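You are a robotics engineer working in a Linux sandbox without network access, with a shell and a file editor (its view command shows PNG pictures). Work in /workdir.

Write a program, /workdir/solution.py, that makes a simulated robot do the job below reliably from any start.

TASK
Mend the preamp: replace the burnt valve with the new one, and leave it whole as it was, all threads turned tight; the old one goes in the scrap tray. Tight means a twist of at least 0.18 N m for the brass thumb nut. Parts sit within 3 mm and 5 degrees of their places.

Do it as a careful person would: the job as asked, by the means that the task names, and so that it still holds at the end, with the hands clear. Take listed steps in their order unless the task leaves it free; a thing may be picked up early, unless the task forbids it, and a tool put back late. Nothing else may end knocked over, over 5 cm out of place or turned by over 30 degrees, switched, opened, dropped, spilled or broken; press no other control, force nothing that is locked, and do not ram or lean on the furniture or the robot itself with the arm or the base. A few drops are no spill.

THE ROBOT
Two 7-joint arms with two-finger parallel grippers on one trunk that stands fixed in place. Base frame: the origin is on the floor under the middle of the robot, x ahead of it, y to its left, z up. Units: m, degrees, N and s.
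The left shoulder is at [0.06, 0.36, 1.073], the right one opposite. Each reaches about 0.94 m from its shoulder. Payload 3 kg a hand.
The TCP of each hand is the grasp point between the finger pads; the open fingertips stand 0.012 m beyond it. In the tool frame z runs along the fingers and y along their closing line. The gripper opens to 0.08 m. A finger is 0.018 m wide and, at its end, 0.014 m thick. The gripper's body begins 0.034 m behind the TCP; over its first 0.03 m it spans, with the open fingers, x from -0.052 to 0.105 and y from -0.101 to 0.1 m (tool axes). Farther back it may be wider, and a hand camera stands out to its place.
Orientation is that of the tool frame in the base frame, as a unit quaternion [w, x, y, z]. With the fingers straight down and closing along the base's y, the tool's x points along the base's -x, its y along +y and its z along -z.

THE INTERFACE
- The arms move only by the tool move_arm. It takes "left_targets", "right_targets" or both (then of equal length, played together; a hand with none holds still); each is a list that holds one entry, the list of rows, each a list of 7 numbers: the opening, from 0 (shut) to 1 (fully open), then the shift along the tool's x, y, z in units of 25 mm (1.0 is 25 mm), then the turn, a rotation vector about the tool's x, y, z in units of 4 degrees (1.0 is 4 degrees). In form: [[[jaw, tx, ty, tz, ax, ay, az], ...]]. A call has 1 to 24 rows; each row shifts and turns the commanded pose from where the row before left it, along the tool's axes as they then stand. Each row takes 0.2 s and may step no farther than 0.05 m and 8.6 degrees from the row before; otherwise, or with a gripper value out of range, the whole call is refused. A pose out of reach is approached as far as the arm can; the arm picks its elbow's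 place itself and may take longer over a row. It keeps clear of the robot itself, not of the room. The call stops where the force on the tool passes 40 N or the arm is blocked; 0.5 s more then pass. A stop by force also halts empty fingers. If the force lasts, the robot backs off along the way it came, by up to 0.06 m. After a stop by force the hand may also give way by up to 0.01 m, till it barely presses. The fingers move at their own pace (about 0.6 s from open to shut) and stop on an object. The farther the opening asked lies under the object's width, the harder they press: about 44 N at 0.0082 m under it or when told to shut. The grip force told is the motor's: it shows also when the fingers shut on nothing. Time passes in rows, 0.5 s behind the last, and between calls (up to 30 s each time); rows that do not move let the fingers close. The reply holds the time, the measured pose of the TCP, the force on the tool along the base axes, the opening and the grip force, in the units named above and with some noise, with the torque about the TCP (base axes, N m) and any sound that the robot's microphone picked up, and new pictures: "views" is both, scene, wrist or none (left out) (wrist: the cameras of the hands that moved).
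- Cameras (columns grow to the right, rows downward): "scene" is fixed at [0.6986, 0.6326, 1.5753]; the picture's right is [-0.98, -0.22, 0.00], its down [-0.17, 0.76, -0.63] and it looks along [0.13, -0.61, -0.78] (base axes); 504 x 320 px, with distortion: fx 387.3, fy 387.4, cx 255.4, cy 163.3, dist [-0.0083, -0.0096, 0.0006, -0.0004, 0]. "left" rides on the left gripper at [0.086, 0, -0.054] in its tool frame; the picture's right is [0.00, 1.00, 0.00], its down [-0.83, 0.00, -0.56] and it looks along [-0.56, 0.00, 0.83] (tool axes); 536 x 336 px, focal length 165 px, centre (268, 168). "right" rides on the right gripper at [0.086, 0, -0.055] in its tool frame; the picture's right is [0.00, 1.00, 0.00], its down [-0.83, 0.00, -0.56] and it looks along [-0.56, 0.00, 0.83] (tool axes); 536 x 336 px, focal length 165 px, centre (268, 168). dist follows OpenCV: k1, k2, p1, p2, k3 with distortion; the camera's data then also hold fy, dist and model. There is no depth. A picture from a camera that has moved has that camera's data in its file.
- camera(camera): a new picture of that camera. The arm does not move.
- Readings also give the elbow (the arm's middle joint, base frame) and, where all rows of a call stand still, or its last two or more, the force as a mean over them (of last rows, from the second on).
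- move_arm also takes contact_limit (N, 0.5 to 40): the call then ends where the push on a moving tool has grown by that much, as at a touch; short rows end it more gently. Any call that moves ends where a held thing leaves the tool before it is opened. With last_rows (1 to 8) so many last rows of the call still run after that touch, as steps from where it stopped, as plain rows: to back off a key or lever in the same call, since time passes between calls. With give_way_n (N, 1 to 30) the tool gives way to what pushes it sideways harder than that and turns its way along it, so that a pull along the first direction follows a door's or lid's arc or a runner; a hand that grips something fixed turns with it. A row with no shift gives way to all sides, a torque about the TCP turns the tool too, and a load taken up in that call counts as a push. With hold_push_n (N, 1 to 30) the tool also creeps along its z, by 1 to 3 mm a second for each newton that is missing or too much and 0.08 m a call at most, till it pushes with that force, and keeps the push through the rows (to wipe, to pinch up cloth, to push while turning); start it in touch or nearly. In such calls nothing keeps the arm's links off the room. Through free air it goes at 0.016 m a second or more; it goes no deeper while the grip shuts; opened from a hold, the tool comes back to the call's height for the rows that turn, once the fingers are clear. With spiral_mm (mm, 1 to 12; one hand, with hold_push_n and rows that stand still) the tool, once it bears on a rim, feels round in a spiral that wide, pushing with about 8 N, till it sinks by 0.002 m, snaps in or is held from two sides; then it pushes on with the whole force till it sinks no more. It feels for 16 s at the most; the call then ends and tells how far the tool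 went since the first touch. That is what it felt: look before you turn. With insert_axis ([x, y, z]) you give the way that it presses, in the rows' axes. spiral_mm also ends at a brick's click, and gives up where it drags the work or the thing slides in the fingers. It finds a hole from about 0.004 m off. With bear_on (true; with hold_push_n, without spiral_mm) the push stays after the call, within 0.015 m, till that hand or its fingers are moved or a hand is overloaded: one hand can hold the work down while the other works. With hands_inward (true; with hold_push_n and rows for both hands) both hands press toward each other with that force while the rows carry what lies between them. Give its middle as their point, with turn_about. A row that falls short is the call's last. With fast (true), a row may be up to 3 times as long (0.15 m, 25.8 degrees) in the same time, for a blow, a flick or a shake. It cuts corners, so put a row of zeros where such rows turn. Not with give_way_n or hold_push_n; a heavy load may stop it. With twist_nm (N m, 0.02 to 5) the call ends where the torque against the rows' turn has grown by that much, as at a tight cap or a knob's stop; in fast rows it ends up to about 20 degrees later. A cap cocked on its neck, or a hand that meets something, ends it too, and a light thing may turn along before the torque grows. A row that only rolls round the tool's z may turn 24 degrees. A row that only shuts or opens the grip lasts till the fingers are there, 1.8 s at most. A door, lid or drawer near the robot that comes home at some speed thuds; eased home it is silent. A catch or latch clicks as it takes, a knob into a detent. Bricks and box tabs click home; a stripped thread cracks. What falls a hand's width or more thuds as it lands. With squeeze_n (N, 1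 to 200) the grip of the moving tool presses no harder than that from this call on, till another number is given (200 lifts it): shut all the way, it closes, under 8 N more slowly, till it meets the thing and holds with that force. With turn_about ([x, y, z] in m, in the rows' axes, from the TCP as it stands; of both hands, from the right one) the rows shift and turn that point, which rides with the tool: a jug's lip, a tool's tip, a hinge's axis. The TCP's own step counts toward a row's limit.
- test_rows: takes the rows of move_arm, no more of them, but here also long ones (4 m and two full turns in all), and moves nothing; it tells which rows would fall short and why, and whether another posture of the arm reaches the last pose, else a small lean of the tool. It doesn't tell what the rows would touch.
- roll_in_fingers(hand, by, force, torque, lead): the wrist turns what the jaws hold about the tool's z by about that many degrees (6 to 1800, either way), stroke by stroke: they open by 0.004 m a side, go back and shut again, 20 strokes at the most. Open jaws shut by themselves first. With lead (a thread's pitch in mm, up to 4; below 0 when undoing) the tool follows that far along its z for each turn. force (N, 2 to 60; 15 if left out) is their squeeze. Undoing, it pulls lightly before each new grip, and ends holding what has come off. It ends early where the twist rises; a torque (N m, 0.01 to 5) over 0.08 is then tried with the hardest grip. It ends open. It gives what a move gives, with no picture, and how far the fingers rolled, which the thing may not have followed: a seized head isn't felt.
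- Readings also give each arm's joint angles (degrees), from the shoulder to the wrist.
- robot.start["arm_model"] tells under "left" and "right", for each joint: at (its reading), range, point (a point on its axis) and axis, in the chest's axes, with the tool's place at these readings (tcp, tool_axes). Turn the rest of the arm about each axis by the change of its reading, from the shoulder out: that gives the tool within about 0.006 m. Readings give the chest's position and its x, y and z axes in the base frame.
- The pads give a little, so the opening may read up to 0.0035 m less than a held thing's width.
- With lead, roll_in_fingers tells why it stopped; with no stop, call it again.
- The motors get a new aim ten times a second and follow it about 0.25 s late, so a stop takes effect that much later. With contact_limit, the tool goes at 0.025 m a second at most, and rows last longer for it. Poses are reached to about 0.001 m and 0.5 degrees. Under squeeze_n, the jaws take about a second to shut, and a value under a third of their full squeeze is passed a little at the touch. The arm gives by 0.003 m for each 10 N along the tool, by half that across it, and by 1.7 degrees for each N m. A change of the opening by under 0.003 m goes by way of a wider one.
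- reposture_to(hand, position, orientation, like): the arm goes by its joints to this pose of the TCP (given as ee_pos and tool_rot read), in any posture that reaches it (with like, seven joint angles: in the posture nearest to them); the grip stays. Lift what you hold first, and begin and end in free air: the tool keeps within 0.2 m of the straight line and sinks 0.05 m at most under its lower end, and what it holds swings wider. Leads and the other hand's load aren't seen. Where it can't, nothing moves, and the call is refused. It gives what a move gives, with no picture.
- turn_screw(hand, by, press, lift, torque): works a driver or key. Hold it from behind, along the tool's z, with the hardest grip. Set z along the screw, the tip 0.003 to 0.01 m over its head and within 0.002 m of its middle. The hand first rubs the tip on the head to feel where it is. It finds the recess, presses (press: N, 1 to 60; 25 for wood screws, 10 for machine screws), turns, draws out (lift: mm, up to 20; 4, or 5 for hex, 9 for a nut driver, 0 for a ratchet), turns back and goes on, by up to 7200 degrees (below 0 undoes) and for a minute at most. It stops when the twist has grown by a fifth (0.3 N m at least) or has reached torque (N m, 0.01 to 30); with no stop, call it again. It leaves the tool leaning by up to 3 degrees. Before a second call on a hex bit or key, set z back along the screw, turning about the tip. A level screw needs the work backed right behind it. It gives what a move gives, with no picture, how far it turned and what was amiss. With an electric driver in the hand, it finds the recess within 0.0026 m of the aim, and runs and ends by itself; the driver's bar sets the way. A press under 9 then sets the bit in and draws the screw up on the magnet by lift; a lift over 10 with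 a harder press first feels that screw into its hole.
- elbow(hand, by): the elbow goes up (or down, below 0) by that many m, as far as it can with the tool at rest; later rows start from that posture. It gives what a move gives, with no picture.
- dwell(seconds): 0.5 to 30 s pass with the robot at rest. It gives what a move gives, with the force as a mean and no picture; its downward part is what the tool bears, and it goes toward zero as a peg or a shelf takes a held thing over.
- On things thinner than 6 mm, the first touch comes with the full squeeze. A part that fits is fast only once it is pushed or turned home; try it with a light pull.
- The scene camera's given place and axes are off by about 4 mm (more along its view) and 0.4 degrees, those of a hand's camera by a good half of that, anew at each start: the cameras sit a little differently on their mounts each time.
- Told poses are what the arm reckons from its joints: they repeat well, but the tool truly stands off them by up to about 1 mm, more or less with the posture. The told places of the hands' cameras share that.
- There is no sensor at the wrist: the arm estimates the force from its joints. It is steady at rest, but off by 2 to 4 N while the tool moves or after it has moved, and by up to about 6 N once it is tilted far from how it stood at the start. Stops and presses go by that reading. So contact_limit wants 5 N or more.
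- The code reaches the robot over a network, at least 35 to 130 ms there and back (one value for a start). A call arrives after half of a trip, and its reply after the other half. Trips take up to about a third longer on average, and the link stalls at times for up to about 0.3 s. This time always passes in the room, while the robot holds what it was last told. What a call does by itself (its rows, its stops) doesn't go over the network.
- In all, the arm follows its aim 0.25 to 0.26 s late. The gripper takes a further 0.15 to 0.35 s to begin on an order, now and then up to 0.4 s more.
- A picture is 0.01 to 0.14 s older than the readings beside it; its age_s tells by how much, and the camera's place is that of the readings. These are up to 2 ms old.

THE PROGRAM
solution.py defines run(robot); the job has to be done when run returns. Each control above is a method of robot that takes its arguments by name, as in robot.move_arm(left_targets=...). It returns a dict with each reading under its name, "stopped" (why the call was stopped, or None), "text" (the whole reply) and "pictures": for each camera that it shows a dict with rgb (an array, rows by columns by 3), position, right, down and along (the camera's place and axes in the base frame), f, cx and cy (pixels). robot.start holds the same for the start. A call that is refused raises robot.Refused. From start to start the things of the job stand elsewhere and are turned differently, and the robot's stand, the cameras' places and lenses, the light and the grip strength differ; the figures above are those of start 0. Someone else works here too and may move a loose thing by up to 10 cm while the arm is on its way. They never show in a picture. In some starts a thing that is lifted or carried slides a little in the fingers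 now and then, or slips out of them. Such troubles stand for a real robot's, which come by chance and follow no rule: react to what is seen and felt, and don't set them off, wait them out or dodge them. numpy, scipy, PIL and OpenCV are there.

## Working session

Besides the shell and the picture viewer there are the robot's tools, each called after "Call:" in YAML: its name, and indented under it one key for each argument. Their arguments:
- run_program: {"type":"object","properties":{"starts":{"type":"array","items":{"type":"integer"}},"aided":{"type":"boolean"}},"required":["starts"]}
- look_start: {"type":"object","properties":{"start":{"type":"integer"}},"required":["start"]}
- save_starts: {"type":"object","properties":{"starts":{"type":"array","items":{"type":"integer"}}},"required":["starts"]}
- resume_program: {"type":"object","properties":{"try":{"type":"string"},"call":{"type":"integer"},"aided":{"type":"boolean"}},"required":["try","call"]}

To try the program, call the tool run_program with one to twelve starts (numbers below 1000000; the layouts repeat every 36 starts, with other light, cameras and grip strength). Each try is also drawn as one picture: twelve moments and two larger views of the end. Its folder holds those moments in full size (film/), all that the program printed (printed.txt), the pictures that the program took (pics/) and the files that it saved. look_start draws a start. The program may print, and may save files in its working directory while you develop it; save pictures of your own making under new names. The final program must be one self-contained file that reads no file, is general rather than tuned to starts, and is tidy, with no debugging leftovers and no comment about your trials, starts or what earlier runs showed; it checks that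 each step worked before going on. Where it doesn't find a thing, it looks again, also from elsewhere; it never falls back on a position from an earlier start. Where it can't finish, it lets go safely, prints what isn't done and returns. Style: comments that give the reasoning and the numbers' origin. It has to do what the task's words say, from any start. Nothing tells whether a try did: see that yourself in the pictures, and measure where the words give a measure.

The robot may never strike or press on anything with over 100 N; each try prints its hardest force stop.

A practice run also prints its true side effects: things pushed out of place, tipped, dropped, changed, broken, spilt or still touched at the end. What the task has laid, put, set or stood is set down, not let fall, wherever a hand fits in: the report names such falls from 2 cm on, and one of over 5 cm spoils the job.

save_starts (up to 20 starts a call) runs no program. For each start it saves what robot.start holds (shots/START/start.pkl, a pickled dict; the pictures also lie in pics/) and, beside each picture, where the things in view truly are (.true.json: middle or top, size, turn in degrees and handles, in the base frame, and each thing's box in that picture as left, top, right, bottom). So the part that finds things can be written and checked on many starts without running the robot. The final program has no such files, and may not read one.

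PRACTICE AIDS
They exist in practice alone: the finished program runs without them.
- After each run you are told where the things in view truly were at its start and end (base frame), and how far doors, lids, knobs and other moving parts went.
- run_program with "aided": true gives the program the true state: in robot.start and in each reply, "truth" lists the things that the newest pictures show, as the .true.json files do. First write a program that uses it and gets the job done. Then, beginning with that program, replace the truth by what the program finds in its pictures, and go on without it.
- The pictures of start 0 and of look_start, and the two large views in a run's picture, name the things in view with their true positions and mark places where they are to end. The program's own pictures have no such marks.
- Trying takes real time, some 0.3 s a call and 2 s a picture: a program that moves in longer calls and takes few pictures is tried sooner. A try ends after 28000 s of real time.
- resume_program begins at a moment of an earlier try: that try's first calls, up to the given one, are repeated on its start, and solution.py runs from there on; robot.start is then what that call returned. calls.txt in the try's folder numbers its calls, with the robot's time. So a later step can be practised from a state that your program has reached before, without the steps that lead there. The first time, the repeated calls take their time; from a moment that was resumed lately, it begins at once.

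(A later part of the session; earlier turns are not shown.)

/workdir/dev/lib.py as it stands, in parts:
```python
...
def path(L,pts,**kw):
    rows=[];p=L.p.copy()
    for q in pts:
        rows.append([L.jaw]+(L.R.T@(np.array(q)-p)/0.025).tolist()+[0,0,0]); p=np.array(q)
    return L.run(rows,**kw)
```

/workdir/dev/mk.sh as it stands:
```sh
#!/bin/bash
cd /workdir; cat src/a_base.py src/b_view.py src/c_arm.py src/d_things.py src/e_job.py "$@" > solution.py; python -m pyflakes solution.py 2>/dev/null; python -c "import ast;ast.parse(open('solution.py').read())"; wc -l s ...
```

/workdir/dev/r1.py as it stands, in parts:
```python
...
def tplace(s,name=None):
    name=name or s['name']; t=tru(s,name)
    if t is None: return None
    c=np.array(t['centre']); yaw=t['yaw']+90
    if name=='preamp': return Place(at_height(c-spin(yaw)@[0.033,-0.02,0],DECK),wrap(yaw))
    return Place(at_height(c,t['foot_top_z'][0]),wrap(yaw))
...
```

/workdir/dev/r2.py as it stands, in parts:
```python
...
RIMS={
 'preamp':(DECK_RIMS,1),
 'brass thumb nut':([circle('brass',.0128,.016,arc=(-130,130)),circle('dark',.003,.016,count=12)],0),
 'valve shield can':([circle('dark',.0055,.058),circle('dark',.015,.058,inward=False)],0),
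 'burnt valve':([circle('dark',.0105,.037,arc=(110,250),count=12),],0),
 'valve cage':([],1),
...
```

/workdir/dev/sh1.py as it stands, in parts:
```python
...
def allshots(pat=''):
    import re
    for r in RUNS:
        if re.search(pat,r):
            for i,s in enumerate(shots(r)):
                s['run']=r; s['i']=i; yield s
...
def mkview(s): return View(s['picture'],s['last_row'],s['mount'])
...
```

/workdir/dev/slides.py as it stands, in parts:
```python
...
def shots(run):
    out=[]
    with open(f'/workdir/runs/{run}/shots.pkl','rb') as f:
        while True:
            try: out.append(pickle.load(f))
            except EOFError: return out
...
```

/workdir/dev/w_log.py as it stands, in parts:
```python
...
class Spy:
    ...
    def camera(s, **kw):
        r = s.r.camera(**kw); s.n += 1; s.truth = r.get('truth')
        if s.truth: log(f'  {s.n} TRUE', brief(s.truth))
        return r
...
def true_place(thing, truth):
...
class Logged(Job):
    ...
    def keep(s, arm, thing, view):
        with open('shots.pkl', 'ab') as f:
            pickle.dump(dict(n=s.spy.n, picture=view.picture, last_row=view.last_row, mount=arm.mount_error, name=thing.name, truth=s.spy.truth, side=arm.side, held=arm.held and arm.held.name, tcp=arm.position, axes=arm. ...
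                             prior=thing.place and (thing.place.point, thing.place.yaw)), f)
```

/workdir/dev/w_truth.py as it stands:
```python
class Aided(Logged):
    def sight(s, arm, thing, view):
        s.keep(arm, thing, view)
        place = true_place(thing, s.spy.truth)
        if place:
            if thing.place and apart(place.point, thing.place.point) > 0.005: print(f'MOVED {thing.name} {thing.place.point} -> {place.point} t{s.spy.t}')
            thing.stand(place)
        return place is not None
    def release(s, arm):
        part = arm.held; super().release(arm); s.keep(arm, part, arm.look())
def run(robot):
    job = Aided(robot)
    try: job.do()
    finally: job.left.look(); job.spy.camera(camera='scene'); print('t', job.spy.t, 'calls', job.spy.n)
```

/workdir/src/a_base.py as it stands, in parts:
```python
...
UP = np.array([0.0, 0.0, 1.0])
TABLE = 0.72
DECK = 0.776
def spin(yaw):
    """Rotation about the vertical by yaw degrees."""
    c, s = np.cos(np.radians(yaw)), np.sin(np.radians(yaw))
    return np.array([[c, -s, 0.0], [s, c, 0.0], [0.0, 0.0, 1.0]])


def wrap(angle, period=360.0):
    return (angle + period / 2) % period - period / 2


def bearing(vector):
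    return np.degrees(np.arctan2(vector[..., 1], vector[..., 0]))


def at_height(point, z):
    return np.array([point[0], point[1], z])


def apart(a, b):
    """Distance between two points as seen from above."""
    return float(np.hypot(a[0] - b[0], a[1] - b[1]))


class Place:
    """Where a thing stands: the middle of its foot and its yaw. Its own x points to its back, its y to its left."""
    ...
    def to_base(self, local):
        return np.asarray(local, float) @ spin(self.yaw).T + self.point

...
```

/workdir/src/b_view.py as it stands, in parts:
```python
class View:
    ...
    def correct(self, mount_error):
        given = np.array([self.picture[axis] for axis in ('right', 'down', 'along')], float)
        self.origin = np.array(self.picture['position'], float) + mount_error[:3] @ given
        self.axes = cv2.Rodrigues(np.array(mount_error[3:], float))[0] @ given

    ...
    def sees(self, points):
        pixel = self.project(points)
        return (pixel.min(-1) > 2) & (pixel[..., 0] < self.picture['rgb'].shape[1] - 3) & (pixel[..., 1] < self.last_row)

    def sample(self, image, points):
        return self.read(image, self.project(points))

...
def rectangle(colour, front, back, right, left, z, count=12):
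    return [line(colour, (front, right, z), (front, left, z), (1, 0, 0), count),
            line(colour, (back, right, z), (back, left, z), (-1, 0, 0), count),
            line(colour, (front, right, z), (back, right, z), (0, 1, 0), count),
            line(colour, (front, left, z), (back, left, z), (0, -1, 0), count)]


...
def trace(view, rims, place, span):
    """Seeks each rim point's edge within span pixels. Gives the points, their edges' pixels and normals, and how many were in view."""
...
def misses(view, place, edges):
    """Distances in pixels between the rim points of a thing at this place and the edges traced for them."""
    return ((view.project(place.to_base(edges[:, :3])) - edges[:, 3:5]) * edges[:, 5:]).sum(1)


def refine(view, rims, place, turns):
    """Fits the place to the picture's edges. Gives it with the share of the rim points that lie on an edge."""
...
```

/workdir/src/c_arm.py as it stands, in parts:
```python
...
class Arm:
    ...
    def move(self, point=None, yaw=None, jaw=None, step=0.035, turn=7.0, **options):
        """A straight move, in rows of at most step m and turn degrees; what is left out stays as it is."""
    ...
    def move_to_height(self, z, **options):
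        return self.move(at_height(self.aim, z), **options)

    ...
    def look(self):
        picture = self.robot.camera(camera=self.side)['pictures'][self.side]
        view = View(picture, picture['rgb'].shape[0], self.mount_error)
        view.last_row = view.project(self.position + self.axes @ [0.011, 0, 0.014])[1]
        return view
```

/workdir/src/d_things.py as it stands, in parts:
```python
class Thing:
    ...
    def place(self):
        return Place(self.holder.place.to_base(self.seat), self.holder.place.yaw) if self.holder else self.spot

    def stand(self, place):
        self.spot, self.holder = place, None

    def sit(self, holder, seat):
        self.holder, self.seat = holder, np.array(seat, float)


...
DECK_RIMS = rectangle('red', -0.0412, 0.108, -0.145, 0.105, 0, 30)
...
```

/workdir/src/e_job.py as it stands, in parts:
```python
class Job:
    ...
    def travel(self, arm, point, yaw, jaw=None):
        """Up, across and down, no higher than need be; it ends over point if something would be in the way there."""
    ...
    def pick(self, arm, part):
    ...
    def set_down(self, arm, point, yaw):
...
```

Call:
run_program:
  starts: [3,14,17,18,19,20,22]
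  aided: true

```text
start 3: the program ran to its end; ended at 34 s after 29 calls; force stops 0; side effects: none; picture: runs/024_start3/film.png
truly, at the start (base frame, m): preamp middle [0.791, 0.095, 0.777], turned -111.0 degrees; valve cage middle [0.767, 0.126, 0.811], turned -111.0 degrees; new valve middle [0.805, 0.347, 0.75], turned -104.0 degrees; valve shield can middle [0.767, 0.126, 0.807], turned -111.0 degrees; brass thumb nut middle [0.79, 0.188, 0.787], turned -111.0 degrees; brass thumb nut middle [0.743, 0.065, 0.787], turned -111.0 degrees; scrap tray top [0.822, -0.145, 0.724], turned -91.0 degrees; scrap tray middle [0.822, -0.145, 0.734], turned -91.0 degrees; preamp level knob middle [0.685, 0.048, 0.747], turned to 83.0 degrees (shut 0.0, open 300.0)
truly, at the end (base frame, m): preamp middle [0.791, 0.095, 0.777], turned -111.0 degrees; valve cage middle [0.767, 0.126, 0.811], turned -111.0 degrees; new valve middle [0.805, 0.347, 0.75], turned -104.0 degrees; valve shield can middle [0.767, 0.126, 0.807], turned -111.0 degrees; brass thumb nut middle [0.79, 0.188, 0.787], turned -111.0 degrees; brass thumb nut middle [0.743, 0.065, 0.787], turned -111.0 degrees; scrap tray top [0.822, -0.145, 0.724], turned -91.0 degrees; preamp gain knob middle [0.717, 0.132, 0.747], turned to 47.0 degrees (shut 0.0, open 300.0); preamp bass knob middle [0.701, 0.09, 0.747], turned to 65.0 degrees (shut 0.0, open 300.0); preamp level knob middle [0.685, 0.048, 0.747], turned to 83.0 degrees (shut 0.0, open 300.0); spare valve tray middle [0.805, 0.347, 0.729], turned -104.0 degrees; scrap tray middle [0.822, -0.145, 0.734], turned -91.0 degrees; preamp leaflet middle [1.16, 0.107, 0.853], turned -82.0 degrees
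truly, parts that move: preamp level knob turns from 0 (shut) to 300 (open) degrees: 83 at the start, 83 to 83 on the way, 83 at the end; preamp gain knob turns from 0 (shut) to 300 (open) degrees: 47 at the start, 47 to 47 on the way, 47 at the end; preamp bass knob turns from 0 (shut) to 300 (open) degrees: 65 at the start, 65 to 65 on the way, 65 at the end

start 14: the program ran to its end; ended at 32 s after 29 calls; force stops 0; side effects: none; picture: runs/024_start14/film.png
truly, at the start (base frame, m): preamp middle [0.81, 0.103, 0.777], turned -70.0 degrees; valve cage middle [0.771, 0.11, 0.811], turned -70.0 degrees; new valve middle [0.799, 0.343, 0.75], turned -73.0 degrees; valve shield can middle [0.771, 0.11, 0.807], turned -70.0 degrees; brass thumb nut middle [0.749, 0.172, 0.787], turned -70.0 degrees; brass thumb nut middle [0.794, 0.048, 0.787], turned -70.0 degrees; scrap tray top [0.8, -0.131, 0.724], turned -82.0 degrees; preamp level knob middle [0.761, -0.002, 0.747], turned to 83.0 degrees (shut 0.0, open 300.0); scrap tray middle [0.8, -0.131, 0.734], turned -82.0 degrees; preamp bass knob middle [0.746, 0.04, 0.747], turned to 65.0 degrees (shut 0.0, open 300.0); spare valve tray middle [0.799, 0.343, 0.729], turned -73.0 degrees
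truly, at the end (base frame, m): preamp middle [0.81, 0.103, 0.777], turned -70.0 degrees; valve cage middle [0.771, 0.11, 0.811], turned -70.0 degrees; new valve middle [0.799, 0.343, 0.75], turned -73.0 degrees; valve shield can middle [0.771, 0.11, 0.807], turned -70.0 degrees; brass thumb nut middle [0.749, 0.172, 0.787], turned -70.0 degrees; brass thumb nut middle [0.794, 0.048, 0.787], turned -70.0 degrees; scrap tray top [0.8, -0.131, 0.724], turned -82.0 degrees; preamp gain knob middle [0.73, 0.082, 0.747], turned to 47.0 degrees (shut 0.0, open 300.0); preamp bass knob middle [0.746, 0.04, 0.747], turned to 65.0 degrees (shut 0.0, open 300.0); preamp level knob middle [0.761, -0.002, 0.747], turned to 83.0 degrees (shut 0.0, open 300.0); spare valve tray middle [0.799, 0.343, 0.729], turned -73.0 degrees; scrap tray middle [0.8, -0.131, 0.734], turned -82.0 degrees
truly, parts that move: preamp level knob turns from 0 (shut) to 300 (open) degrees: 83 at the start, 83 to 83 on the way, 83 at the end; preamp bass knob turns from 0 (shut) to 300 (open) degrees: 65 at the start, 65 to 65 on the way, 65 at the end; preamp gain knob turns from 0 (shut) to 300 (open) degrees: 47 at the start, 47 to 47 on the way, 47 at the end

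start 17: the program ran to its end; ended at 33 s after 29 calls; force stops 0; side effects: none; picture: runs/024_start17/film.png
truly, at the start (base frame, m): preamp middle [0.797, 0.092, 0.777], turned -101.0 degrees; valve cage middle [0.767, 0.118, 0.811], turned -101.0 degrees; new valve middle [0.822, 0.336, 0.75], turned -81.0 degrees; valve shield can middle [0.767, 0.118, 0.807], turned -101.0 degrees; brass thumb nut middle [0.78, 0.183, 0.787], turned -101.0 degrees; brass thumb nut middle [0.755, 0.053, 0.787], turned -101.0 degrees; scrap tray top [0.806, -0.148, 0.724], turned -69.0 degrees; preamp level knob middle [0.701, 0.026, 0.747], turned to 83.0 degrees (shut 0.0, open 300.0); scrap tray middle [0.806, -0.148, 0.734], turned -69.0 degrees; preamp gain knob middle [0.718, 0.115, 0.747], turned to 47.0 degrees (shut 0.0, open 300.0); preamp bass knob middle [0.709, 0.071, 0.747], turned to 65.0 degrees (shut 0.0, open 300.0); spare valve tray middle [0.822, 0.336, 0.729], turned -81.0 degrees
truly, at the end (base frame, m): preamp middle [0.797, 0.092, 0.777], turned -101.0 degrees; valve cage middle [0.767, 0.118, 0.811], turned -101.0 degrees; new valve middle [0.822, 0.336, 0.75], turned -81.0 degrees; valve shield can middle [0.767, 0.118, 0.807], turned -101.0 degrees; brass thumb nut middle [0.78, 0.183, 0.787], turned -101.0 degrees; brass thumb nut middle [0.755, 0.053, 0.787], turned -101.0 degrees; scrap tray top [0.806, -0.148, 0.724], turned -69.0 degrees; preamp gain knob middle [0.718, 0.115, 0.747], turned to 47.0 degrees (shut 0.0, open 300.0); preamp bass knob middle [0.709, 0.071, 0.747], turned to 65.0 degrees (shut 0.0, open 300.0); preamp level knob middle [0.701, 0.026, 0.747], turned to 83.0 degrees (shut 0.0,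 open 300.0); spare valve tray middle [0.822, 0.336, 0.729], turned -81.0 degrees; scrap tray middle [0.806, -0.148, 0.734], turned -69.0 degrees
truly, parts that move: preamp level knob turns from 0 (shut) to 300 (open) degrees: 83 at the start, 83 to 83 on the way, 83 at the end; preamp gain knob turns from 0 (shut) to 300 (open) degrees: 47 at the start, 47 to 47 on the way, 47 at the end; preamp bass knob turns from 0 (shut) to 300 (open) degrees: 65 at the start, 65 to 65 on the way, 65 at the end

start 18: the program ran to its end; ended at 34 s after 29 calls; force stops 0; side effects: none; picture: runs/024_start18/film.png
truly, at the start (base frame, m): preamp middle [0.789, 0.104, 0.777], turned -94.0 degrees; valve cage middle [0.756, 0.126, 0.811], turned -94.0 degrees; new valve middle [0.815, 0.328, 0.75], turned -72.0 degrees; valve shield can middle [0.756, 0.126, 0.807], turned -94.0 degrees; brass thumb nut middle [0.761, 0.192, 0.787], turned -94.0 degrees; brass thumb nut middle [0.751, 0.061, 0.787], turned -94.0 degrees; scrap tray top [0.827, -0.161, 0.724], turned -81.0 degrees; preamp level knob middle [0.701, 0.028, 0.747], turned to 83.0 degrees (shut 0.0, open 300.0); preamp bass knob middle [0.704, 0.073, 0.747], turned to 65.0 degrees (shut 0.0, open 300.0); preamp gain knob middle [0.707, 0.117, 0.747], turned to 47.0 degrees (shut 0.0, open 300.0); scrap tray middle [0.827, -0.161, 0.734], turned -81.0 degrees
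truly, at the end (base frame, m): preamp middle [0.789, 0.104, 0.777], turned -94.0 degrees; valve cage middle [0.756, 0.126, 0.811], turned -94.0 degrees; new valve middle [0.815, 0.328, 0.75], turned -72.0 degrees; valve shield can middle [0.756, 0.126, 0.807], turned -94.0 degrees; brass thumb nut middle [0.761, 0.192, 0.787], turned -94.0 degrees; brass thumb nut middle [0.751, 0.061, 0.787], turned -94.0 degrees; scrap tray top [0.827, -0.161, 0.724], turned -81.0 degrees; preamp gain knob middle [0.707, 0.117, 0.747], turned to 47.0 degrees (shut 0.0, open 300.0); preamp bass knob middle [0.704, 0.073, 0.747], turned to 65.0 degrees (shut 0.0, open 300.0); preamp level knob middle [0.701, 0.028, 0.747], turned to 83.0 degrees (shut 0.0, open 300.0); spare valve tray middle [0.815, 0.328, 0.729], turned -72.0 degrees; scrap tray middle [0.827, -0.161, 0.734], turned -81.0 degrees
truly, parts that move: preamp level knob turns from 0 (shut) to 300 (open) degrees: 83 at the start, 83 to 83 on the way, 83 at the end; preamp bass knob turns from 0 (shut) to 300 (open) degrees: 65 at the start, 65 to 65 on the way, 65 at the end; preamp gain knob turns from 0 (shut) to 300 (open) degrees: 47 at the start, 47 to 47 on the way, 47 at the end

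start 19: the program ran to its end; ended at 31 s after 29 calls; force stops 0; side effects: none; picture: runs/024_start19/film.png
truly, at the start (base frame, m): preamp middle [0.809, 0.096, 0.777], turned -83.0 degrees; valve cage middle [0.773, 0.112, 0.811], turned -83.0 degrees; new valve middle [0.825, 0.318, 0.75], turned -71.0 degrees; valve shield can middle [0.773, 0.112, 0.807], turned -83.0 degrees; brass thumb nut middle [0.765, 0.177, 0.787], turned -83.0 degrees; brass thumb nut middle [0.781, 0.046, 0.787], turned -83.0 degrees; scrap tray top [0.825, -0.185, 0.724], turned -111.0 degrees; preamp level knob middle [0.737, 0.005, 0.747], turned to 83.0 degrees (shut 0.0, open 300.0); scrap tray middle [0.825, -0.185, 0.734], turned -111.0 degrees; preamp bass knob middle [0.732, 0.049, 0.747], turned to 65.0 degrees (shut 0.0, open 300.0); preamp gain knob middle [0.726, 0.094, 0.747], turned to 47.0 degrees (shut 0.0, open 300.0)
truly, at the end (base frame, m): preamp middle [0.809, 0.096, 0.777], turned -83.0 degrees; valve cage middle [0.773, 0.112, 0.811], turned -83.0 degrees; new valve middle [0.825, 0.318, 0.75], turned -71.0 degrees; valve shield can middle [0.773, 0.112, 0.807], turned -83.0 degrees; brass thumb nut middle [0.765, 0.177, 0.787], turned -83.0 degrees; brass thumb nut middle [0.781, 0.046, 0.787], turned -83.0 degrees; scrap tray top [0.825, -0.185, 0.724], turned -111.0 degrees; preamp gain knob middle [0.726, 0.094, 0.747], turned to 47.0 degrees (shut 0.0, open 300.0); preamp bass knob middle [0.732, 0.049, 0.747], turned to 65.0 degrees (shut 0.0, open 300.0); preamp level knob middle [0.737, 0.005, 0.747], turned to 83.0 degrees (shut 0.0, open 300.0); spare valve tray middle [0.825, 0.318, 0.729], turned -71.0 degrees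; scrap tray middle [0.825, -0.185, 0.734], turned -111.0 degrees
truly, parts that move: preamp level knob turns from 0 (shut) to 300 (open) degrees: 83 at the start, 83 to 83 on the way, 83 at the end; preamp bass knob turns from 0 (shut) to 300 (open) degrees: 65 at the start, 65 to 65 on the way, 65 at the end; preamp gain knob turns from 0 (shut) to 300 (open) degrees: 47 at the start, 47 to 47 on the way, 47 at the end

start 20: the program ran to its end; ended at 33 s after 29 calls; force stops 0; side effects: none; picture: runs/024_start20/film.png
truly, at the start (base frame, m): preamp middle [0.81, 0.09, 0.777], turned -77.0 degrees; valve cage middle [0.772, 0.102, 0.811], turned -77.0 degrees; new valve middle [0.82, 0.355, 0.75], turned -92.0 degrees; valve shield can middle [0.772, 0.102, 0.807], turned -77.0 degrees; brass thumb nut middle [0.758, 0.166, 0.787], turned -77.0 degrees; brass thumb nut middle [0.787, 0.038, 0.787], turned -77.0 degrees; scrap tray top [0.795, -0.18, 0.724], turned -80.0 degrees; preamp level knob middle [0.748, -0.009, 0.747], turned to 83.0 degrees (shut 0.0, open 300.0); preamp bass knob middle [0.738, 0.035, 0.747], turned to 65.0 degrees (shut 0.0, open 300.0); preamp gain knob middle [0.728, 0.079, 0.747], turned to 47.0 degrees (shut 0.0, open 300.0); scrap tray middle [0.795, -0.18, 0.734], turned -80.0 degrees
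truly, at the end (base frame, m): preamp middle [0.81, 0.09, 0.777], turned -77.0 degrees; valve cage middle [0.772, 0.102, 0.811], turned -77.0 degrees; new valve middle [0.82, 0.355, 0.75], turned -92.0 degrees; valve shield can middle [0.772, 0.102, 0.807], turned -77.0 degrees; brass thumb nut middle [0.758, 0.166, 0.787], turned -77.0 degrees; brass thumb nut middle [0.787, 0.038, 0.787], turned -77.0 degrees; scrap tray top [0.795, -0.18, 0.724], turned -80.0 degrees; preamp gain knob middle [0.728, 0.079, 0.747], turned to 47.0 degrees (shut 0.0, open 300.0); preamp bass knob middle [0.738, 0.035, 0.747], turned to 65.0 degrees (shut 0.0, open 300.0); preamp level knob middle [0.748, -0.009, 0.747], turned to 83.0 degrees (shut 0.0, open 300.0); spare valve tray middle [0.82, 0.355, 0.729], turned -92.0 degrees; scrap tray middle [0.795, -0.18, 0.734], turned -80.0 degrees
truly, parts that move: preamp level knob turns from 0 (shut) to 300 (open) degrees: 83 at the start, 83 to 83 on the way, 83 at the end; preamp bass knob turns from 0 (shut) to 300 (open) degrees: 65 at the start, 65 to 65 on the way, 65 at the end; preamp gain knob turns from 0 (shut) to 300 (open) degrees: 47 at the start, 47 to 47 on the way, 47 at the end

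start 22: the program ran to its end; ended at 33 s after 29 calls; force stops 0; side effects: none; picture: runs/024_start22/film.png
truly, at the start (base frame, m): preamp middle [0.815, 0.098, 0.777], turned -111.0 degrees; valve cage middle [0.79, 0.129, 0.811], turned -111.0 degrees; new valve middle [0.798, 0.331, 0.75], turned -90.0 degrees; valve shield can middle [0.79, 0.129, 0.807], turned -111.0 degrees; brass thumb nut middle [0.814, 0.191, 0.787], turned -111.0 degrees; brass thumb nut middle [0.767, 0.068, 0.787], turned -111.0 degrees; scrap tray top [0.818, -0.168, 0.724], turned -81.0 degrees; scrap tray middle [0.818, -0.168, 0.734], turned -81.0 degrees; preamp level knob middle [0.709, 0.05, 0.747], turned to 83.0 degrees (shut 0.0, open 300.0); preamp gain knob middle [0.741, 0.135, 0.747], turned to 47.0 degrees (shut 0.0, open 300.0); preamp bass knob middle [0.725, 0.093, 0.747], turned to 65.0 degrees (shut 0.0, open 300.0)
truly, at the end (base frame, m): preamp middle [0.815, 0.098, 0.777], turned -111.0 degrees; valve cage middle [0.79, 0.129, 0.811], turned -111.0 degrees; new valve middle [0.798, 0.331, 0.75], turned -90.0 degrees; valve shield can middle [0.79, 0.129, 0.807], turned -111.0 degrees; brass thumb nut middle [0.814, 0.191, 0.787], turned -111.0 degrees; brass thumb nut middle [0.767, 0.068, 0.787], turned -111.0 degrees; scrap tray top [0.818, -0.168, 0.724], turned -81.0 degrees; preamp gain knob middle [0.741, 0.135, 0.747], turned to 47.0 degrees (shut 0.0, open 300.0); preamp bass knob middle [0.725, 0.093, 0.747], turned to 65.0 degrees (shut 0.0, open 300.0); preamp level knob middle [0.709, 0.05, 0.747], turned to 83.0 degrees (shut 0.0, open 300.0); spare valve tray middle [0.798, 0.331, 0.729], turned -90.0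 degrees; scrap tray middle [0.818, -0.168, 0.734], turned -81.0 degrees; preamp leaflet middle [1.165, 0.096, 0.853], turned -99.0 degrees
truly, parts that move: preamp level knob turns from 0 (shut) to 300 (open) degrees: 83 at the start, 83 to 83 on the way, 83 at the end; preamp gain knob turns from 0 (shut) to 300 (open) degrees: 47 at the start, 47 to 47 on the way, 47 at the end; preamp bass knob turns from 0 (shut) to 300 (open) degrees: 65 at the start, 65 to 65 on the way, 65 at the end
```

```bash
cd /workdir; cat > dev/cal5.py <<'E'
import sys; sys.path.insert(0,'/workdir/dev')
from r2 import *
def calib(views,rims,place,bias,prior=.5,usual=np.array([.002,.002,.003]+[np.radians(.25)]*3)):
    def apply(g):
        for v in views: v.correct(g[:6]*usual)
        return Place(place.point+[g[6]/1000,g[7]/1000,0],place.yaw+g[8])
    def errors(g,edges):
        m=apply(g)
        return np.concatenate([misses(v,m,e)+bias*g[9] for v,e in zip(views,edges)]+[prior*g[:6],.01*g[9:]])
    best=np.zeros(10)
    for span in (6,3,2):
        f=apply(best); edges=[trace(v,rims,f,span)[0] for v in views]
        fit=least_squares(errors,best,args=(edges,),loss='cauchy',f_scale=.5); best=fit.x
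    return best[:6]*usual,apply(best),np.median(np.abs(fit.fun)),best[9]
if __name__=='__main__':
  D={st:(shots(f'024_start{st}')[1:],shots(f'021_start{st}')) for st in (3,14,17,18,19,20,22)}
  for label,idx,bias in [('old',[0,1,2,3,4],0),('all',range(13),0),('all+b',range(13),1),('low',[1,3,4,5,6,7,8,9,10],1)]:
    print(label)
    for st,(C,S) in D.items():
        views=[mkview(C[i]) for i in idx]; p=tplace(C[0])
        m,q,miss,b=calib(views,DECK_RIMS,p,bias)
        o=[]
        for name in ('preamp','valve shield can','valve cage','brass thumb nut'):
            rims,turns=RIMS[name]; E=[]
            for s in S[3:]:
                if s['name']!=name: continue
                t=tplace(s)
                if t is None or s['tcp'][2]-t.point[2]<.07: continue
                s['mount']=m; v=mkview(s)
                if not turns: t.yaw=bearing(t.point-v.origin)
                r,sc=refine(v,rims,t,turns)
                if sc>.3: E.append((r.point-t.point)@spin(bearing(s['axes'][:,1])-90))
            o.append(name[-3:]+str(np.round(np.mean(E,0)[:2]*1000,1)))
        print(f'{st:3}',np.round(m[:3]*1000,1),np.round(np.degrees(m[3:]),2),f'miss{miss:.2f} b{b:.2f}',*o)
E
python dev/cal5.py
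```

```text
old
  3 [1.9 0.7 0.2] [0.07 0.14 0.09] miss0.24 b0.00 amp[-0.9 -0.5] can[0.1 0.6] age[0.2 0.4] nut[0.3 0.4]
 14 [ 1.5 -0.7 -3.8] [0.09 0.16 0.15] miss0.24 b0.00 amp[-0.5  1.1] can[0.8 1.4] age[0.  1.3] nut[0.2 1.5]
 17 [ 0.3 -0.7 -2.9] [0.22 0.13 0.06] miss0.25 b0.00 amp[-0.2  1.1] can[1.8 1.1] age[-0.3  1.5] nut[0.7 1.9]
 18 [ 0.4  0.2 -4.8] [ 0.27 -0.14 -0.15] miss0.23 b0.00 amp[ 0.1 -0.3] can[1.  0.3] age[0.5 0. ] nut[0.5 0.4]
 19 [-0.2 -2.7  1.9] [ 0.46 -0.02  0.02] miss0.30 b0.00 amp[ 1.4 -2.2] can[ 3.1 -1.1] age[ 0.5 -1.5] nut[ 1.4 -1. ]
 20 [ 0.3  1.8 -4.1] [-0.22  0.05  0.07] miss0.25 b0.00 amp[0.1 1.2] can[1.5 1. ] age[0.8 0.9] nut[0.9 1. ]
 22 [ 1.3  0.2 -3.9] [ 0.19 -0.05 -0.  ] miss0.24 b0.00 amp[0.7 1.8] can[2.1 0.9] age[2.1 1.1] nut[1.5 1. ]
all
  3 [2.  0.9 0.4] [0.01 0.09 0.36] miss0.25 b0.00 amp[-0.8 -0.5] can[0.2 0.9] age[0.2 0.6] nut[0.3 0.5]
 14 [ 0.7 -1.  -3.6] [0.14 0.02 0.05] miss0.25 b0.00 amp[-0.5  1.1] can[0.6 0.9] age[-0.   0.8] nut[0.  1.1]
 17 [ 0.4 -1.2 -2.5] [0.28 0.12 0.07] miss0.25 b0.00 amp[-0.4  1.2] can[1.3 1.2] age[-0.5  1.4] nut[0.3 2. ]
 18 [-0.3  0.9 -4.7] [ 0.11 -0.29 -0.13] miss0.25 b0.00 amp[ 0.3 -0.2] can[1.5 0. ] age[ 0.8 -0.2] nut[1.  0.2]
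 19 [-1.  -0.7  3.4] [-0.07 -0.34 -0.05] miss0.48 b0.00 amp[ 1.9 -1.6] can[ 3.8 -1.2] age[ 1.1 -1.5] nut[ 1.9 -1. ]
 20 [ 0.3  1.5 -4. ] [-0.2   0.04  0.08] miss0.25 b0.00 amp[-0.   1.3] can[1.2 1.1] age[0.6 1. ] nut[0.6 1.1]
 22 [ 1.9  0.6 -3.7] [0.11 0.05 0.07] miss0.25 b0.00 amp[0.8 1.8] can[2.3 1.2] age[2.2 1.5] nut[1.7 1.3]
all+b
  3 [2.1 0.9 0.6] [-0.01  0.11  0.37] miss0.16 b0.11 amp[-0.8 -0.6] can[0.1 1. ] age[0.2 0.6] nut[0.3 0.6]
 14 [ 0.8 -0.9 -2.7] [0.05 0.05 0.07] miss0.14 b0.38 amp[-0.5  0.9] can[0.3 0.9] age[-0.1  0.9] nut[-0.2  1.1]
 17 [ 0.5 -1.  -1.5] [0.16 0.17 0.13] miss0.29 b0.45 amp[-0.3  0.9] can[0.9 1.2] age[-0.6  1.3] nut[-0.1  1.9]
 18 [-0.2  1.3 -3.7] [-0.04 -0.28 -0.09] miss0.16 b0.39 amp[ 0.4 -0.4] can[1.4 0.1] age[ 0.7 -0.2] nut[0.8 0.2]
 19 [ 0.1 -1.   4.4] [-0.09 -0.01 -0.02] miss0.32 b0.57 amp[ 2.  -2.2] can[ 3.2 -0.9] age[ 0.8 -1.4] nut[ 1.4 -0.7]
 20 [ 0.3  1.6 -3.6] [-0.27  0.04  0.08] miss0.18 b0.18 amp[0.  1.3] can[1.1 1.1] age[0.6 1. ] nut[0.6 1. ]
 22 [ 1.9  0.6 -3.2] [0.07 0.07 0.07] miss0.22 b0.21 amp[0.9 1.7] can[2.2 1.2] age[2.2 1.4] nut[1.6 1.3]
low
  3 [2.1 0.6 0.2] [0.13 0.12 0.38] miss0.16 b-0.10 amp[-0.8 -0.6] can[0.2 0.9] age[0.3 0.7] nut[0.3 0.5]
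 14 [ 0.7 -0.7 -2.9] [0.03 0.05 0.03] miss0.18 b0.31 amp[-0.5  0.9] can[0.4 0.8] age[-0.1  0.9] nut[-0.1  1. ]
 17 [ 0.4 -0.9 -1.4] [0.13 0.13 0.1 ] miss0.27 b0.48 amp[-0.3  0.9] can[0.9 1.1] age[-0.5  1.3] nut[-0.1  1.9]
 18 [-0.5  1.3 -3.8] [-0.02 -0.36 -0.04] miss0.20 b0.33 amp[ 0.5 -0.3] can[ 1.4 -0. ] age[ 0.8 -0.2] nut[0.8 0.2]
 19 [-0.9 -0.2  4.1] [-0.27 -0.32 -0.01] miss0.37 b0.38 amp[ 2.1 -1.9] can[ 3.8 -1.2] age[ 1.1 -1.5] nut[ 1.8 -0.9]
 20 [ 0.3  1.2 -3.8] [-0.14  0.05  0.07] miss0.18 b0.09 amp[-0.   1.3] can[1. 1.] age[0.6 1. ] nut[0.5 1. ]
 22 [ 1.9  0.3 -3.4] [0.15 0.07 0.09] miss0.14 b0.12 amp[0.8 1.7] can[2.1 1.2] age[2.2 1.4] nut[1.5 1.3]
```

```bash
cd /workdir; cat > dev/r3.py <<'E'
import sys; sys.path.insert(0,'/workdir/dev')
from r2 import *
def prof(name,pts,colours,runs='021',each=False):
    out={c:[] for c in colours}
    for s in allshots(runs):
        if s['name']!=name or s['i']<3: continue
        p=tplace(s)
        if p is None or s['tcp'][2]-p.point[2]<0.07: continue
        v=mkview(s); b=bearing(p.point-v.origin); p.yaw=b+wrap(p.yaw-b,90 if 'spare' in name else 180)
        for c in colours: out[c].append(v.sample(v.maps[c],p.to_base(pts)))
    for c in colours: print(c,np.round(out[c] if each else np.median(out[c],0),1))
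L=np.linspace
if __name__=='__main__':
  for lab,a,b in (('near',(-.058,.02,.005),(-.034,.02,.005)),('far',(.034,.03,.005),(.058,.03,.005)),('left',(0,.034,.005),(0,.058,.005)),('right',(0,-.058,.005),(0,-.034,.005))):
    print(lab,a,b); prof('spare valve tray',L(a,b,25),['green','dark','brass'])
  print('ring'); prof('spare valve tray',L((-.032,0,.005),(-.01,0,.005),23),['green'],each=True)
  print('scrap'); prof('scrap tray',L((-.04,.055,.028),(-.04,.075,.028),21),['orange'],each=True)
E
python dev/r3.py
```

```text
near (-0.058, 0.02, 0.005) (-0.034, 0.02, 0.005)
green [0.  0.  0.  0.  0.  0.  0.  0.  0.  0.  0.  0.  0.  0.  0.  0.  0.4 1.  1.4 1.5 1.6 1.6 1.6 1.6 1.7]
dark [ 0.2  0.3  0.5  0.6  0.8  0.8  0.9  0.5  0.3 -0.3 -0.5 -0.4 -0.2  0.1  0.3  0.6  1.2  1.3  1.3  1.3  1.2  1.2  1.2  1.2  1.2]
brass [0.  0.  0.  0.1 0.1 0.1 0.2 0.4 0.6 0.8 0.8 0.9 0.9 0.9 0.8 0.6 0.6 0.5 0.4 0.4 0.4 0.4 0.4 0.4 0.4]
far (0.034, 0.03, 0.005) (0.058, 0.03, 0.005)
green [1.7 1.7 1.7 1.6 1.5 1.4 1.1 0.7 0.3 0.  0.  0.  0.  0.  0.  0.  0.  0.  0.  0.  0.  0.  0.  0.  0. ]
dark [ 1.   1.   1.1  1.   1.1  1.1  1.1  1.   1.   0.6  0.2  0.2  0.1  0.1  0.1  0.3  0.5  0.6  0.3 -0.2 -0.4 -0.4 -0.5 -0.5 -0.3]
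brass [0.4 0.4 0.4 0.4 0.4 0.4 0.4 0.5 0.6 0.5 0.5 0.6 0.6 0.6 0.7 0.8 0.8 0.8 0.8 0.8 0.7 0.7 0.6 0.5 0.3]
left (0, 0.034, 0.005) (0, 0.058, 0.005)
green [1.5 1.5 1.5 1.5 1.5 1.5 1.5 1.4 1.2 0.7 0.1 0.  0.  0.  0.  0.  0.  0.  0.  0.  0.  0.  0.  0.  0. ]
dark [ 1.2  1.2  1.1  1.1  1.1  1.1  1.1  1.1  1.1  1.   0.7  0.3 -0.3 -0.3 -0.2 -0.  -0.1 -0.1 -0.4 -0.4  0.   0.3  0.2  0.2  0.2]
brass [0.4 0.4 0.4 0.4 0.4 0.4 0.4 0.4 0.5 0.6 0.6 0.7 0.7 0.9 0.9 0.9 0.9 0.9 0.8 0.8 0.7 0.5 0.3 0.1 0.1]
right (0, -0.058, 0.005) (0, -0.034, 0.005)
green [0.  0.  0.  0.  0.  0.  0.  0.  0.  0.  0.  0.  0.  0.  0.  0.  0.1 0.5 1.  1.4 1.7 1.7 1.8 1.8 1.8]
dark [-0.3 -0.3 -0.2 -0.2 -0.1 -0.1 -0.  -0.1 -0.5 -0.7 -0.1  0.7  0.8  0.6  0.5  0.3  0.6  0.9  1.   1.1  1.1  1.   1.   1.1  1.1]
brass [0.  0.  0.  0.  0.  0.  0.2 0.5 0.6 0.7 0.8 0.9 0.8 0.8 0.7 0.5 0.6 0.6 0.5 0.5 0.4 0.4 0.4 0.4 0.4]
ring
green [[1.4 1.4 1.4 1.4 1.4 1.4 1.4 1.4 1.3 1.1 0.8 0.5 0.2 0.1 0.  0.  0.  0.  0.  0.  0.  0.  0. ]
 [1.4 1.5 1.5 1.6 1.5 1.4 1.3 1.3 1.2 1.1 0.8 0.5 0.3 0.2 0.2 0.2 0.1 0.  0.  0.  0.  0.  0. ]
 [1.4 1.4 1.4 1.4 1.3 1.3 1.2 1.2 1.2 1.  0.7 0.4 0.1 0.  0.  0.  0.  0.  0.  0.  0.  0.  0. ]
 [1.2 1.3 1.3 1.2 1.2 1.1 1.  0.9 0.9 0.9 0.7 0.5 0.2 0.  0.  0.  0.  0.  0.  0.  0.  0.  0. ]
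 [1.4 1.4 1.4 1.5 1.5 1.5 1.4 1.3 1.2 1.2 1.  0.7 0.4 0.3 0.2 0.  0.  0.  0.  0.  0.  0.1 0.1]
 [1.4 1.4 1.4 1.4 1.4 1.3 1.3 1.3 1.2 1.1 1.  0.7 0.4 0.2 0.1 0.1 0.1 0.1 0.  0.  0.  0.  0. ]
 [1.4 1.5 1.4 1.3 1.1 1.  0.9 0.9 0.8 0.6 0.4 0.3 0.3 0.3 0.2 0.1 0.2 0.1 0.  0.  0.  0.  0. ]]
scrap
orange [[0.7 0.7 0.7 0.7 0.8 0.8 1.  1.1 1.  0.8 0.4 0.1 0.  0.  0.  0.  0.  0.  0.  0.  0. ]
 [0.8 0.8 0.8 0.8 0.9 1.  1.1 1.1 0.8 0.3 0.1 0.  0.  0.  0.  0.  0.  0.  0.  0.  0.1]
 [0.7 0.7 0.7 0.7 0.7 0.7 0.7 0.8 0.9 1.  1.1 1.1 0.8 0.5 0.2 0.  0.  0.  0.  0.  0. ]
 [0.7 0.7 0.8 0.8 0.8 0.8 0.9 1.  1.  0.9 0.7 0.5 0.3 0.1 0.1 0.  0.  0.  0.  0.1 0.1]
 [0.4 0.2 0.3 0.5 0.6 0.6 0.7 0.7 0.9 1.  1.1 1.  0.6 0.2 0.  0.  0.  0.  0.  0.  0. ]
 [0.7 0.8 0.8 0.9 1.  1.1 1.  0.8 0.5 0.2 0.  0.  0.  0.  0.  0.  0.  0.  0.  0.  0. ]
 [0.7 0.7 0.8 1.  1.  1.1 0.9 0.7 0.4 0.1 0.1 0.  0.  0.  0.  0.  0.  0.  0.  0.  0. ]]
```

```bash
cd /workdir; cat > dev/r4.py <<'E'
import sys; sys.path.insert(0,'/workdir/dev')
from r2 import *
RIMS['spare valve tray']=(rectangle('green',-.042,.042,-.042,.042,.005),1)
RIMS['scrap tray']=(rectangle('orange',-.05,.05,-.065,.065,.028)+rectangle('orange',-.049,.049,-.064,.064,.001),1)
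YAWS={'preamp':range(-45,46,6),'spare valve tray':range(-45,45,10),'scrap tray':range(-90,90,10),'valve cage':range(-90,90,6)}
STEP={'preamp':.008,'spare valve tray':.006,'scrap tray':.008,'valve cage':.005,'brass thumb nut':.003,'valve shield can':.003,'burnt valve':.003}
def scan2(view, rims, grid, yaws, step):
    options = [np.full(len(grid), yaw) for yaw in yaws] if yaws is not None else [bearing(grid - view.origin)]
    scores = []
    for yaw in options:
        turn = Rotation.from_rotvec(np.radians(yaw)[:, None] * UP).as_matrix().transpose(0, 2, 1)
        steps = []
        for rim in rims:
            high, low = (grid[:, None] + (rim.points + side * step * rim.rising)[1::3] @ turn for side in (.7, -.7))
            rise = view.sample(view.maps[rim.colour], high) - view.sample(view.maps[rim.colour], low)
            steps.append(np.clip(rise, -0.7, 0.7) * view.sees(low))
        scores.append(np.concatenate(steps, 1).mean(1))
    best, score = np.argmax(scores, 0), np.max(scores, 0)
    places = []
    for _ in range(4):
        i = score.argmax()
        places.append(Place(grid[i], options[best[i]][i]))
        score = np.where(np.linalg.norm(grid - grid[i], axis=1) < 0.015, -1, score)
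    return places
if __name__=='__main__':
  for name in sys.argv[1:]:
    rims,turns=RIMS[name]; print(name); out=[]; t0=time.time(); n=0
    for s in allshots('021'):
        if s['name']!=name and s['i']!=0: continue
        if s['i']==0 and name!='preamp': continue
        p=tplace(s)
        if p is None or s['tcp'][2]-p.point[2]<0.07: continue
        v=mkview(s); st=STEP[name]
        grid=np.array([(x,y,DECK if name=='preamp' else TABLE) for x in np.arange(.56,.95,st) for y in np.arange(-.48,.68,st)]); grid=grid[v.sees(grid)&(np.linalg.norm(grid-v.origin,axis=1)<.55)]
        R=[refine(v,rims,c,turns) for c in scan2(v,rims,grid,YAWS.get(name),st)]; n+=1
        good=[(sc,q) for q,sc in R if apart(q.point,p.point)<.012]; bad=[sc for q,sc in R if apart(q.point,p.point)>=.012]
        if good: sc,q=max(good,key=lambda g:g[0]); out.append(f"{s['run'][9:]}.{s['i']}{(s['held'] or '   ')[-3:]} {sc:.2f}/{max(bad+[0]):.2f} e{apart(q.point,p.point)*1000:.1f}")
        else: out.append(f"{s['run'][9:]}.{s['i']} MISS/{max(bad+[0]):.2f}")
    for i in range(0,len(out),7): print(' | '.join(out[i:i+7]))
    print('sec',(time.time()-t0)/n)
E
python dev/r4.py 'spare valve tray' 'scrap tray' 'valve cage' 'valve shield can' 'burnt valve' 'brass thumb nut' & python dev/r4.py preamp > /tmp/pre.txt; wait; cat /tmp/pre.txt
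```

```text
spare valve tray
14.1    0.48/0.21 e6.7 | 14.17    0.94/0.42 e1.0 | 17.1    0.46/0.21 e9.1 | 17.16    0.96/0.29 e1.2 | 18.1    0.48/0.23 e6.8 | 18.17    0.96/0.38 e0.7 | 19.1    0.48/0.48 e8.8
19.18    0.94/0.40 e3.5 | 20.1    0.54/0.19 e5.8 | 20.18    0.92/0.38 e1.7 | 22.1    0.46/0.19 e5.6 | 22.17    0.92/0.44 e1.9 | 3.1    0.71/0.38 e2.6 | 3.17    0.94/0.44 e1.0
33.1    0.48/0.19 e3.2
sec 0.5185195128122966
scrap tray
14.2    0.47/0.31 e1.7 | 14.15lve 0.42/0.26 e3.5 | 17.2    0.57/0.39 e5.2 | 17.14lve 0.38/0.27 e3.5 | 18.2    0.51/0.23 e0.3 | 18.15lve 0.21/0.30 e2.2 | 19.2 MISS/0.45
19.16lve 0.38/0.27 e1.1 | 20.2    0.47/0.32 e2.8 | 20.16lve 0.42/0.23 e2.3 | 22.2    0.43/0.30 e3.1 | 22.15lve 0.31/0.24 e2.2 | 3.2    0.47/0.21 e2.4 | 3.15lve 0.32/0.28 e5.0
33.2    0.48/0.33 e3.6
sec 1.1637956619262695
valve cage
14.23    0.92/0.40 e0.8 | 17.22    0.84/0.44 e1.9 | 18.23    0.85/0.40 e1.0 | 19.24    0.90/0.45 e1.4 | 20.24    0.89/0.38 e1.2 | 22.23    0.97/0.43 e2.7 | 3.23    0.83/0.32 e0.6
sec 1.4480606828417097
valve shield can
14.20    0.98/0.27 e0.8 | 17.19    0.98/0.29 e1.7 | 18.20    1.00/0.31 e1.6 | 19.21    0.98/0.25 e4.0 | 20.21    1.00/0.27 e1.6 | 22.20    0.98/0.29 e2.6 | 3.20    1.00/0.23 e0.8
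sec 0.16736974034990584
burnt valve
14.14    0.98/0.44 e1.5 | 17.13    0.98/0.33 e1.2 | 18.14    1.00/0.37 e1.8 | 19.15    0.96/0.33 e0.1 | 20.15    1.00/0.40 e2.1 | 22.14    1.00/0.33 e2.9 | 3.14    1.00/0.51 e3.0
sec 0.2450150421687535
brass thumb nut
14.26    1.00/0.89 e1.0 | 14.28    1.00/0.00 e1.4 | 14.29    1.00/0.25 e1.3 | 14.34    1.00/0.00 e1.1 | 14.39    1.00/0.22 e0.6 | 17.25    0.97/0.31 e2.2 | 18.26    1.00/0.94 e0.9
18.28    1.00/0.33 e1.1 | 19.27    0.94/0.89 e2.5 | 19.32    1.00/0.83 e2.2 | 19.37    1.00/0.81 e1.7 | 19.42    1.00/0.94 e1.7 | 20.27    1.00/0.94 e0.9 | 20.32    0.97/0.89 e1.3
20.37    1.00/0.89 e1.2 | 20.42    1.00/0.89 e1.5 | 22.26    0.94/0.81 e1.9 | 22.28    0.00/1.00 e5.1 | 22.29    0.94/0.00 e2.1 | 22.30    1.00/0.33 e2.5 | 3.26    0.92/0.94 e0.6
3.28    0.83/0.25 e0.7
sec 0.1327078559181907
preamp
14.0    0.88/0.42 e1.6 | 14.3    0.67/0.21 e2.0 | 14.4    0.82/0.40 e1.2 | 14.6    0.89/0.38 e0.9 | 14.8    0.82/0.42 e1.1 | 14.10    0.82/0.40 e1.1 | 14.12    0.91/0.54 e1.5
14.18lve 0.78/0.43 e1.6 | 14.21can 0.75/0.42 e1.5 | 14.24age 0.74/0.44 e1.2 | 14.27nut 0.82/0.40 e1.5 | 14.30nut 0.82/0.42 e1.5 | 14.31nut 0.82/0.42 e1.6 | 14.32nut 0.82/0.40 e1.5
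14.35nut 0.82/0.42 e1.6 | 14.36nut 0.82/0.40 e1.4 | 14.37nut 0.82/0.42 e1.8 | 14.40nut 0.82/0.42 e1.3 | 14.41nut 0.82/0.41 e1.4 | 14.42nut 0.82/0.41 e1.6 | 17.0    0.72/0.37 e2.1
17.3    0.63/0.27 e0.5 | 17.4    0.78/0.41 e1.0 | 17.6    0.81/0.41 e1.1 | 17.7    0.82/0.38 e1.3 | 17.9    0.78/0.38 e1.2 | 17.11    0.80/0.37 e1.5 | 17.17lve 0.76/0.36 e1.4
17.20can 0.72/0.37 e1.1 | 17.23age 0.63/0.42 e1.9 | 17.26nut 0.81/0.38 e1.6 | 18.0    0.61/0.33 e3.6 | 18.3    0.43/0.21 e2.7 | 18.4    0.90/0.41 e0.5 | 18.6    0.90/0.38 e0.2
18.8    0.91/0.41 e0.7 | 18.10    0.92/0.43 e0.6 | 18.12    0.92/0.43 e1.1 | 18.18lve 0.92/0.42 e0.7 | 18.21can 0.92/0.42 e0.4 | 18.24age 0.74/0.43 e0.3 | 18.27nut 0.92/0.38 e0.5
18.29nut 0.92/0.37 e0.8 | 19.0    0.70/0.40 e6.1 | 19.3    0.67/0.23 e2.6 | 19.4    0.82/0.41 e0.6 | 19.6    0.71/0.37 e2.8 | 19.8    0.75/0.34 e3.3 | 19.9    0.82/0.40 e2.2
19.11    0.82/0.40 e2.5 | 19.13    0.85/0.40 e2.2 | 19.19lve 0.78/0.44 e2.5 | 19.22can 0.75/0.42 e2.5 | 19.25age 0.72/0.43 e2.6 | 19.28nut 0.82/0.39 e2.9 | 19.29nut 0.91/0.37 e2.3
19.30nut 0.88/0.38 e2.7 | 19.33nut 0.88/0.40 e2.4 | 19.34nut 0.88/0.41 e2.4 | 19.35nut 0.85/0.40 e2.5 | 19.38nut 0.82/0.39 e3.2 | 19.39nut 0.82/0.38 e2.1 | 19.40nut 0.82/0.41 e1.8
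19.43nut 0.88/0.43 e2.2 | 19.44nut 0.88/0.34 e3.1 | 19.45nut 0.90/0.38 e2.6 | 20.0    0.79/0.43 e0.5 | 20.3    0.67/0.21 e1.5 | 20.4    0.92/0.39 e1.0 | 20.6    0.90/0.41 e0.7
20.8    0.84/0.44 e1.2 | 20.9    0.92/0.37 e1.0 | 20.11    0.92/0.42 e1.2 | 20.13    0.92/0.43 e0.9 | 20.19lve 0.92/0.42 e1.3 | 20.22can 0.91/0.43 e1.2 | 20.25age 0.75/0.43 e1.6
20.28nut 0.91/0.42 e1.4 | 20.29nut 0.92/0.42 e1.3 | 20.30nut 0.91/0.42 e1.6 | 20.33nut 0.91/0.43 e1.5 | 20.34nut 0.91/0.42 e1.4 | 20.35nut 0.90/0.38 e1.4 | 20.38nut 0.91/0.43 e1.8
20.39nut 0.90/0.42 e1.5 | 20.40nut 0.91/0.38 e1.3 | 20.43nut 0.90/0.42 e1.2 | 20.44nut 0.91/0.42 e1.3 | 20.45nut 0.92/0.42 e1.4 | 22.0    0.69/0.31 e2.5 | 22.3    0.67/0.23 e1.5
22.4    0.91/0.42 e2.5 | 22.6    0.89/0.43 e2.3 | 22.8    0.84/0.41 e1.8 | 22.10    0.92/0.41 e2.2 | 22.12    0.91/0.40 e1.2 | 22.18lve 0.91/0.43 e1.6 | 22.21can 0.92/0.41 e1.7
22.24age 0.77/0.44 e2.1 | 22.27nut 0.91/0.40 e1.6 | 22.31nut 0.91/0.40 e2.3 | 3.0    0.86/0.46 e1.6 | 3.3    0.66/0.35 e2.9 | 3.4    0.82/0.42 e0.7 | 3.6    0.82/0.40 e0.6
3.8    0.82/0.40 e1.3 | 3.10    0.83/0.40 e0.8 | 3.12    0.91/0.40 e0.9 | 3.18lve 0.78/0.43 e1.2 | 3.21can 0.76/0.39 e1.3 | 3.24age 0.64/0.42 e1.3 | 3.27nut 0.90/0.40 e0.8
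3.29nut 0.82/0.40 e0.8 | 33.0    0.79/0.39 e1.4 | 33.3    0.78/0.38 e0.6 | 33.4    0.82/0.42 e0.7 | 33.6    0.82/0.39 e1.1 | 33.8    0.82/0.41 e1.1 | 33.9    0.82/0.41 e0.5
33.10    0.82/0.41 e0.4 | 33.11    0.82/0.41 e0.5 | 33.12    0.82/0.41 e0.3
sec 0.6352413560523361
```

```bash
cd /workdir; grep '==' runs/021_start18/log.txt; cat > dev/x4.py <<'E'


def adopt(job):
    """Sets the job's state from the truth (after a resume)."""
    job.spy.camera(camera='scene'); T = job.spy.truth
    job.right.lean = 15
    job.left.move((0.68, 0.13, 1.0), 0); job.left.look(); T = job.spy.truth + T
    nuts = sorted({tuple(t['centre']) for t in T if 'nut' in t['name']}, key=lambda c: c[1])
    for th in job.things:
        if th in job.nuts: th.stand(Place(at_height(nuts[job.nuts.index(th)], TABLE)))
        elif th.name == 'scrap tray': th.stand(true_place(th, [t for t in T if 'centre' in t]))
        else: th.stand(true_place(th, T))
    job.new.sit(job.spare_tray, (0, 0, 0.005))


def run(robot):
    job = Aided(robot); arm = job.left
    adopt(job)
    def views(part, p):
        for d, yaw in (((0, 0, .1), 0), ((.04, 0, .14), 0), ((0, 0, .12), 60), ((0, 0, .12), -70), ((0, .08, .22), 0)):
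            arm.move(at_height(arm.aim, max(arm.aim[2], .87))); arm.move(at_height(p + d, .87), yaw); arm.move(at_height(p, TABLE) + d)
            job.keep(arm, part, arm.look())
    job.pick(arm, job.new); job.set_down(arm, np.array([.64, .56, TABLE + job.new.grip]), 0)
    views(job.new, job.new.place.point)
    for part, spot in ((job.new, (.64, .56)), (job.can, (.66, .44)), (job.nuts[0], (.64, .27)), (job.nuts[1], (.62, .35)), (job.cage, (.62, .12))):
        job.pick(arm, part)
        job.travel(arm, np.array([spot[0], spot[1], .83]), 0)
        for arm.lean in np.arange(7, 71 if part in job.nuts else 50, 7): arm.move()
        arm.move_to_height(.79 if part is job.nuts[0] else .81 if part is job.nuts[1] else .77)
        arm.held = None; arm.move(jaw=.08); arm.move_to_height(.87)
        for arm.lean in np.arange(arm.lean - 7, -1, -7): arm.move()
        arm.look(); part.stand(Place((*spot, TABLE))); part.stand(true_place(part, job.spy.truth))
        if part.place: views(part, part.place.point)
E
dev/mk.sh dev/w_log.py dev/w_truth.py dev/x4.py
```

```text
== find the preamp and the trays 0 0
== take off the left nut 16 19.3
== take off the right nut 62 185.6
== take off the cage 119 402.2
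== take off the shield can 133 421.3
== pull the burnt valve 147 440.5
== put the burnt valve in the scrap tray 161 460.3
== fit the new valve 180 488.1
== fit the shield can 195 510.3
== fit the cage 212 537.4
== screw on the left nut 229 561.3
== screw on the right nut 293 762.1
== clear the hands 369 1003.5
== recover
814 solution.py
```

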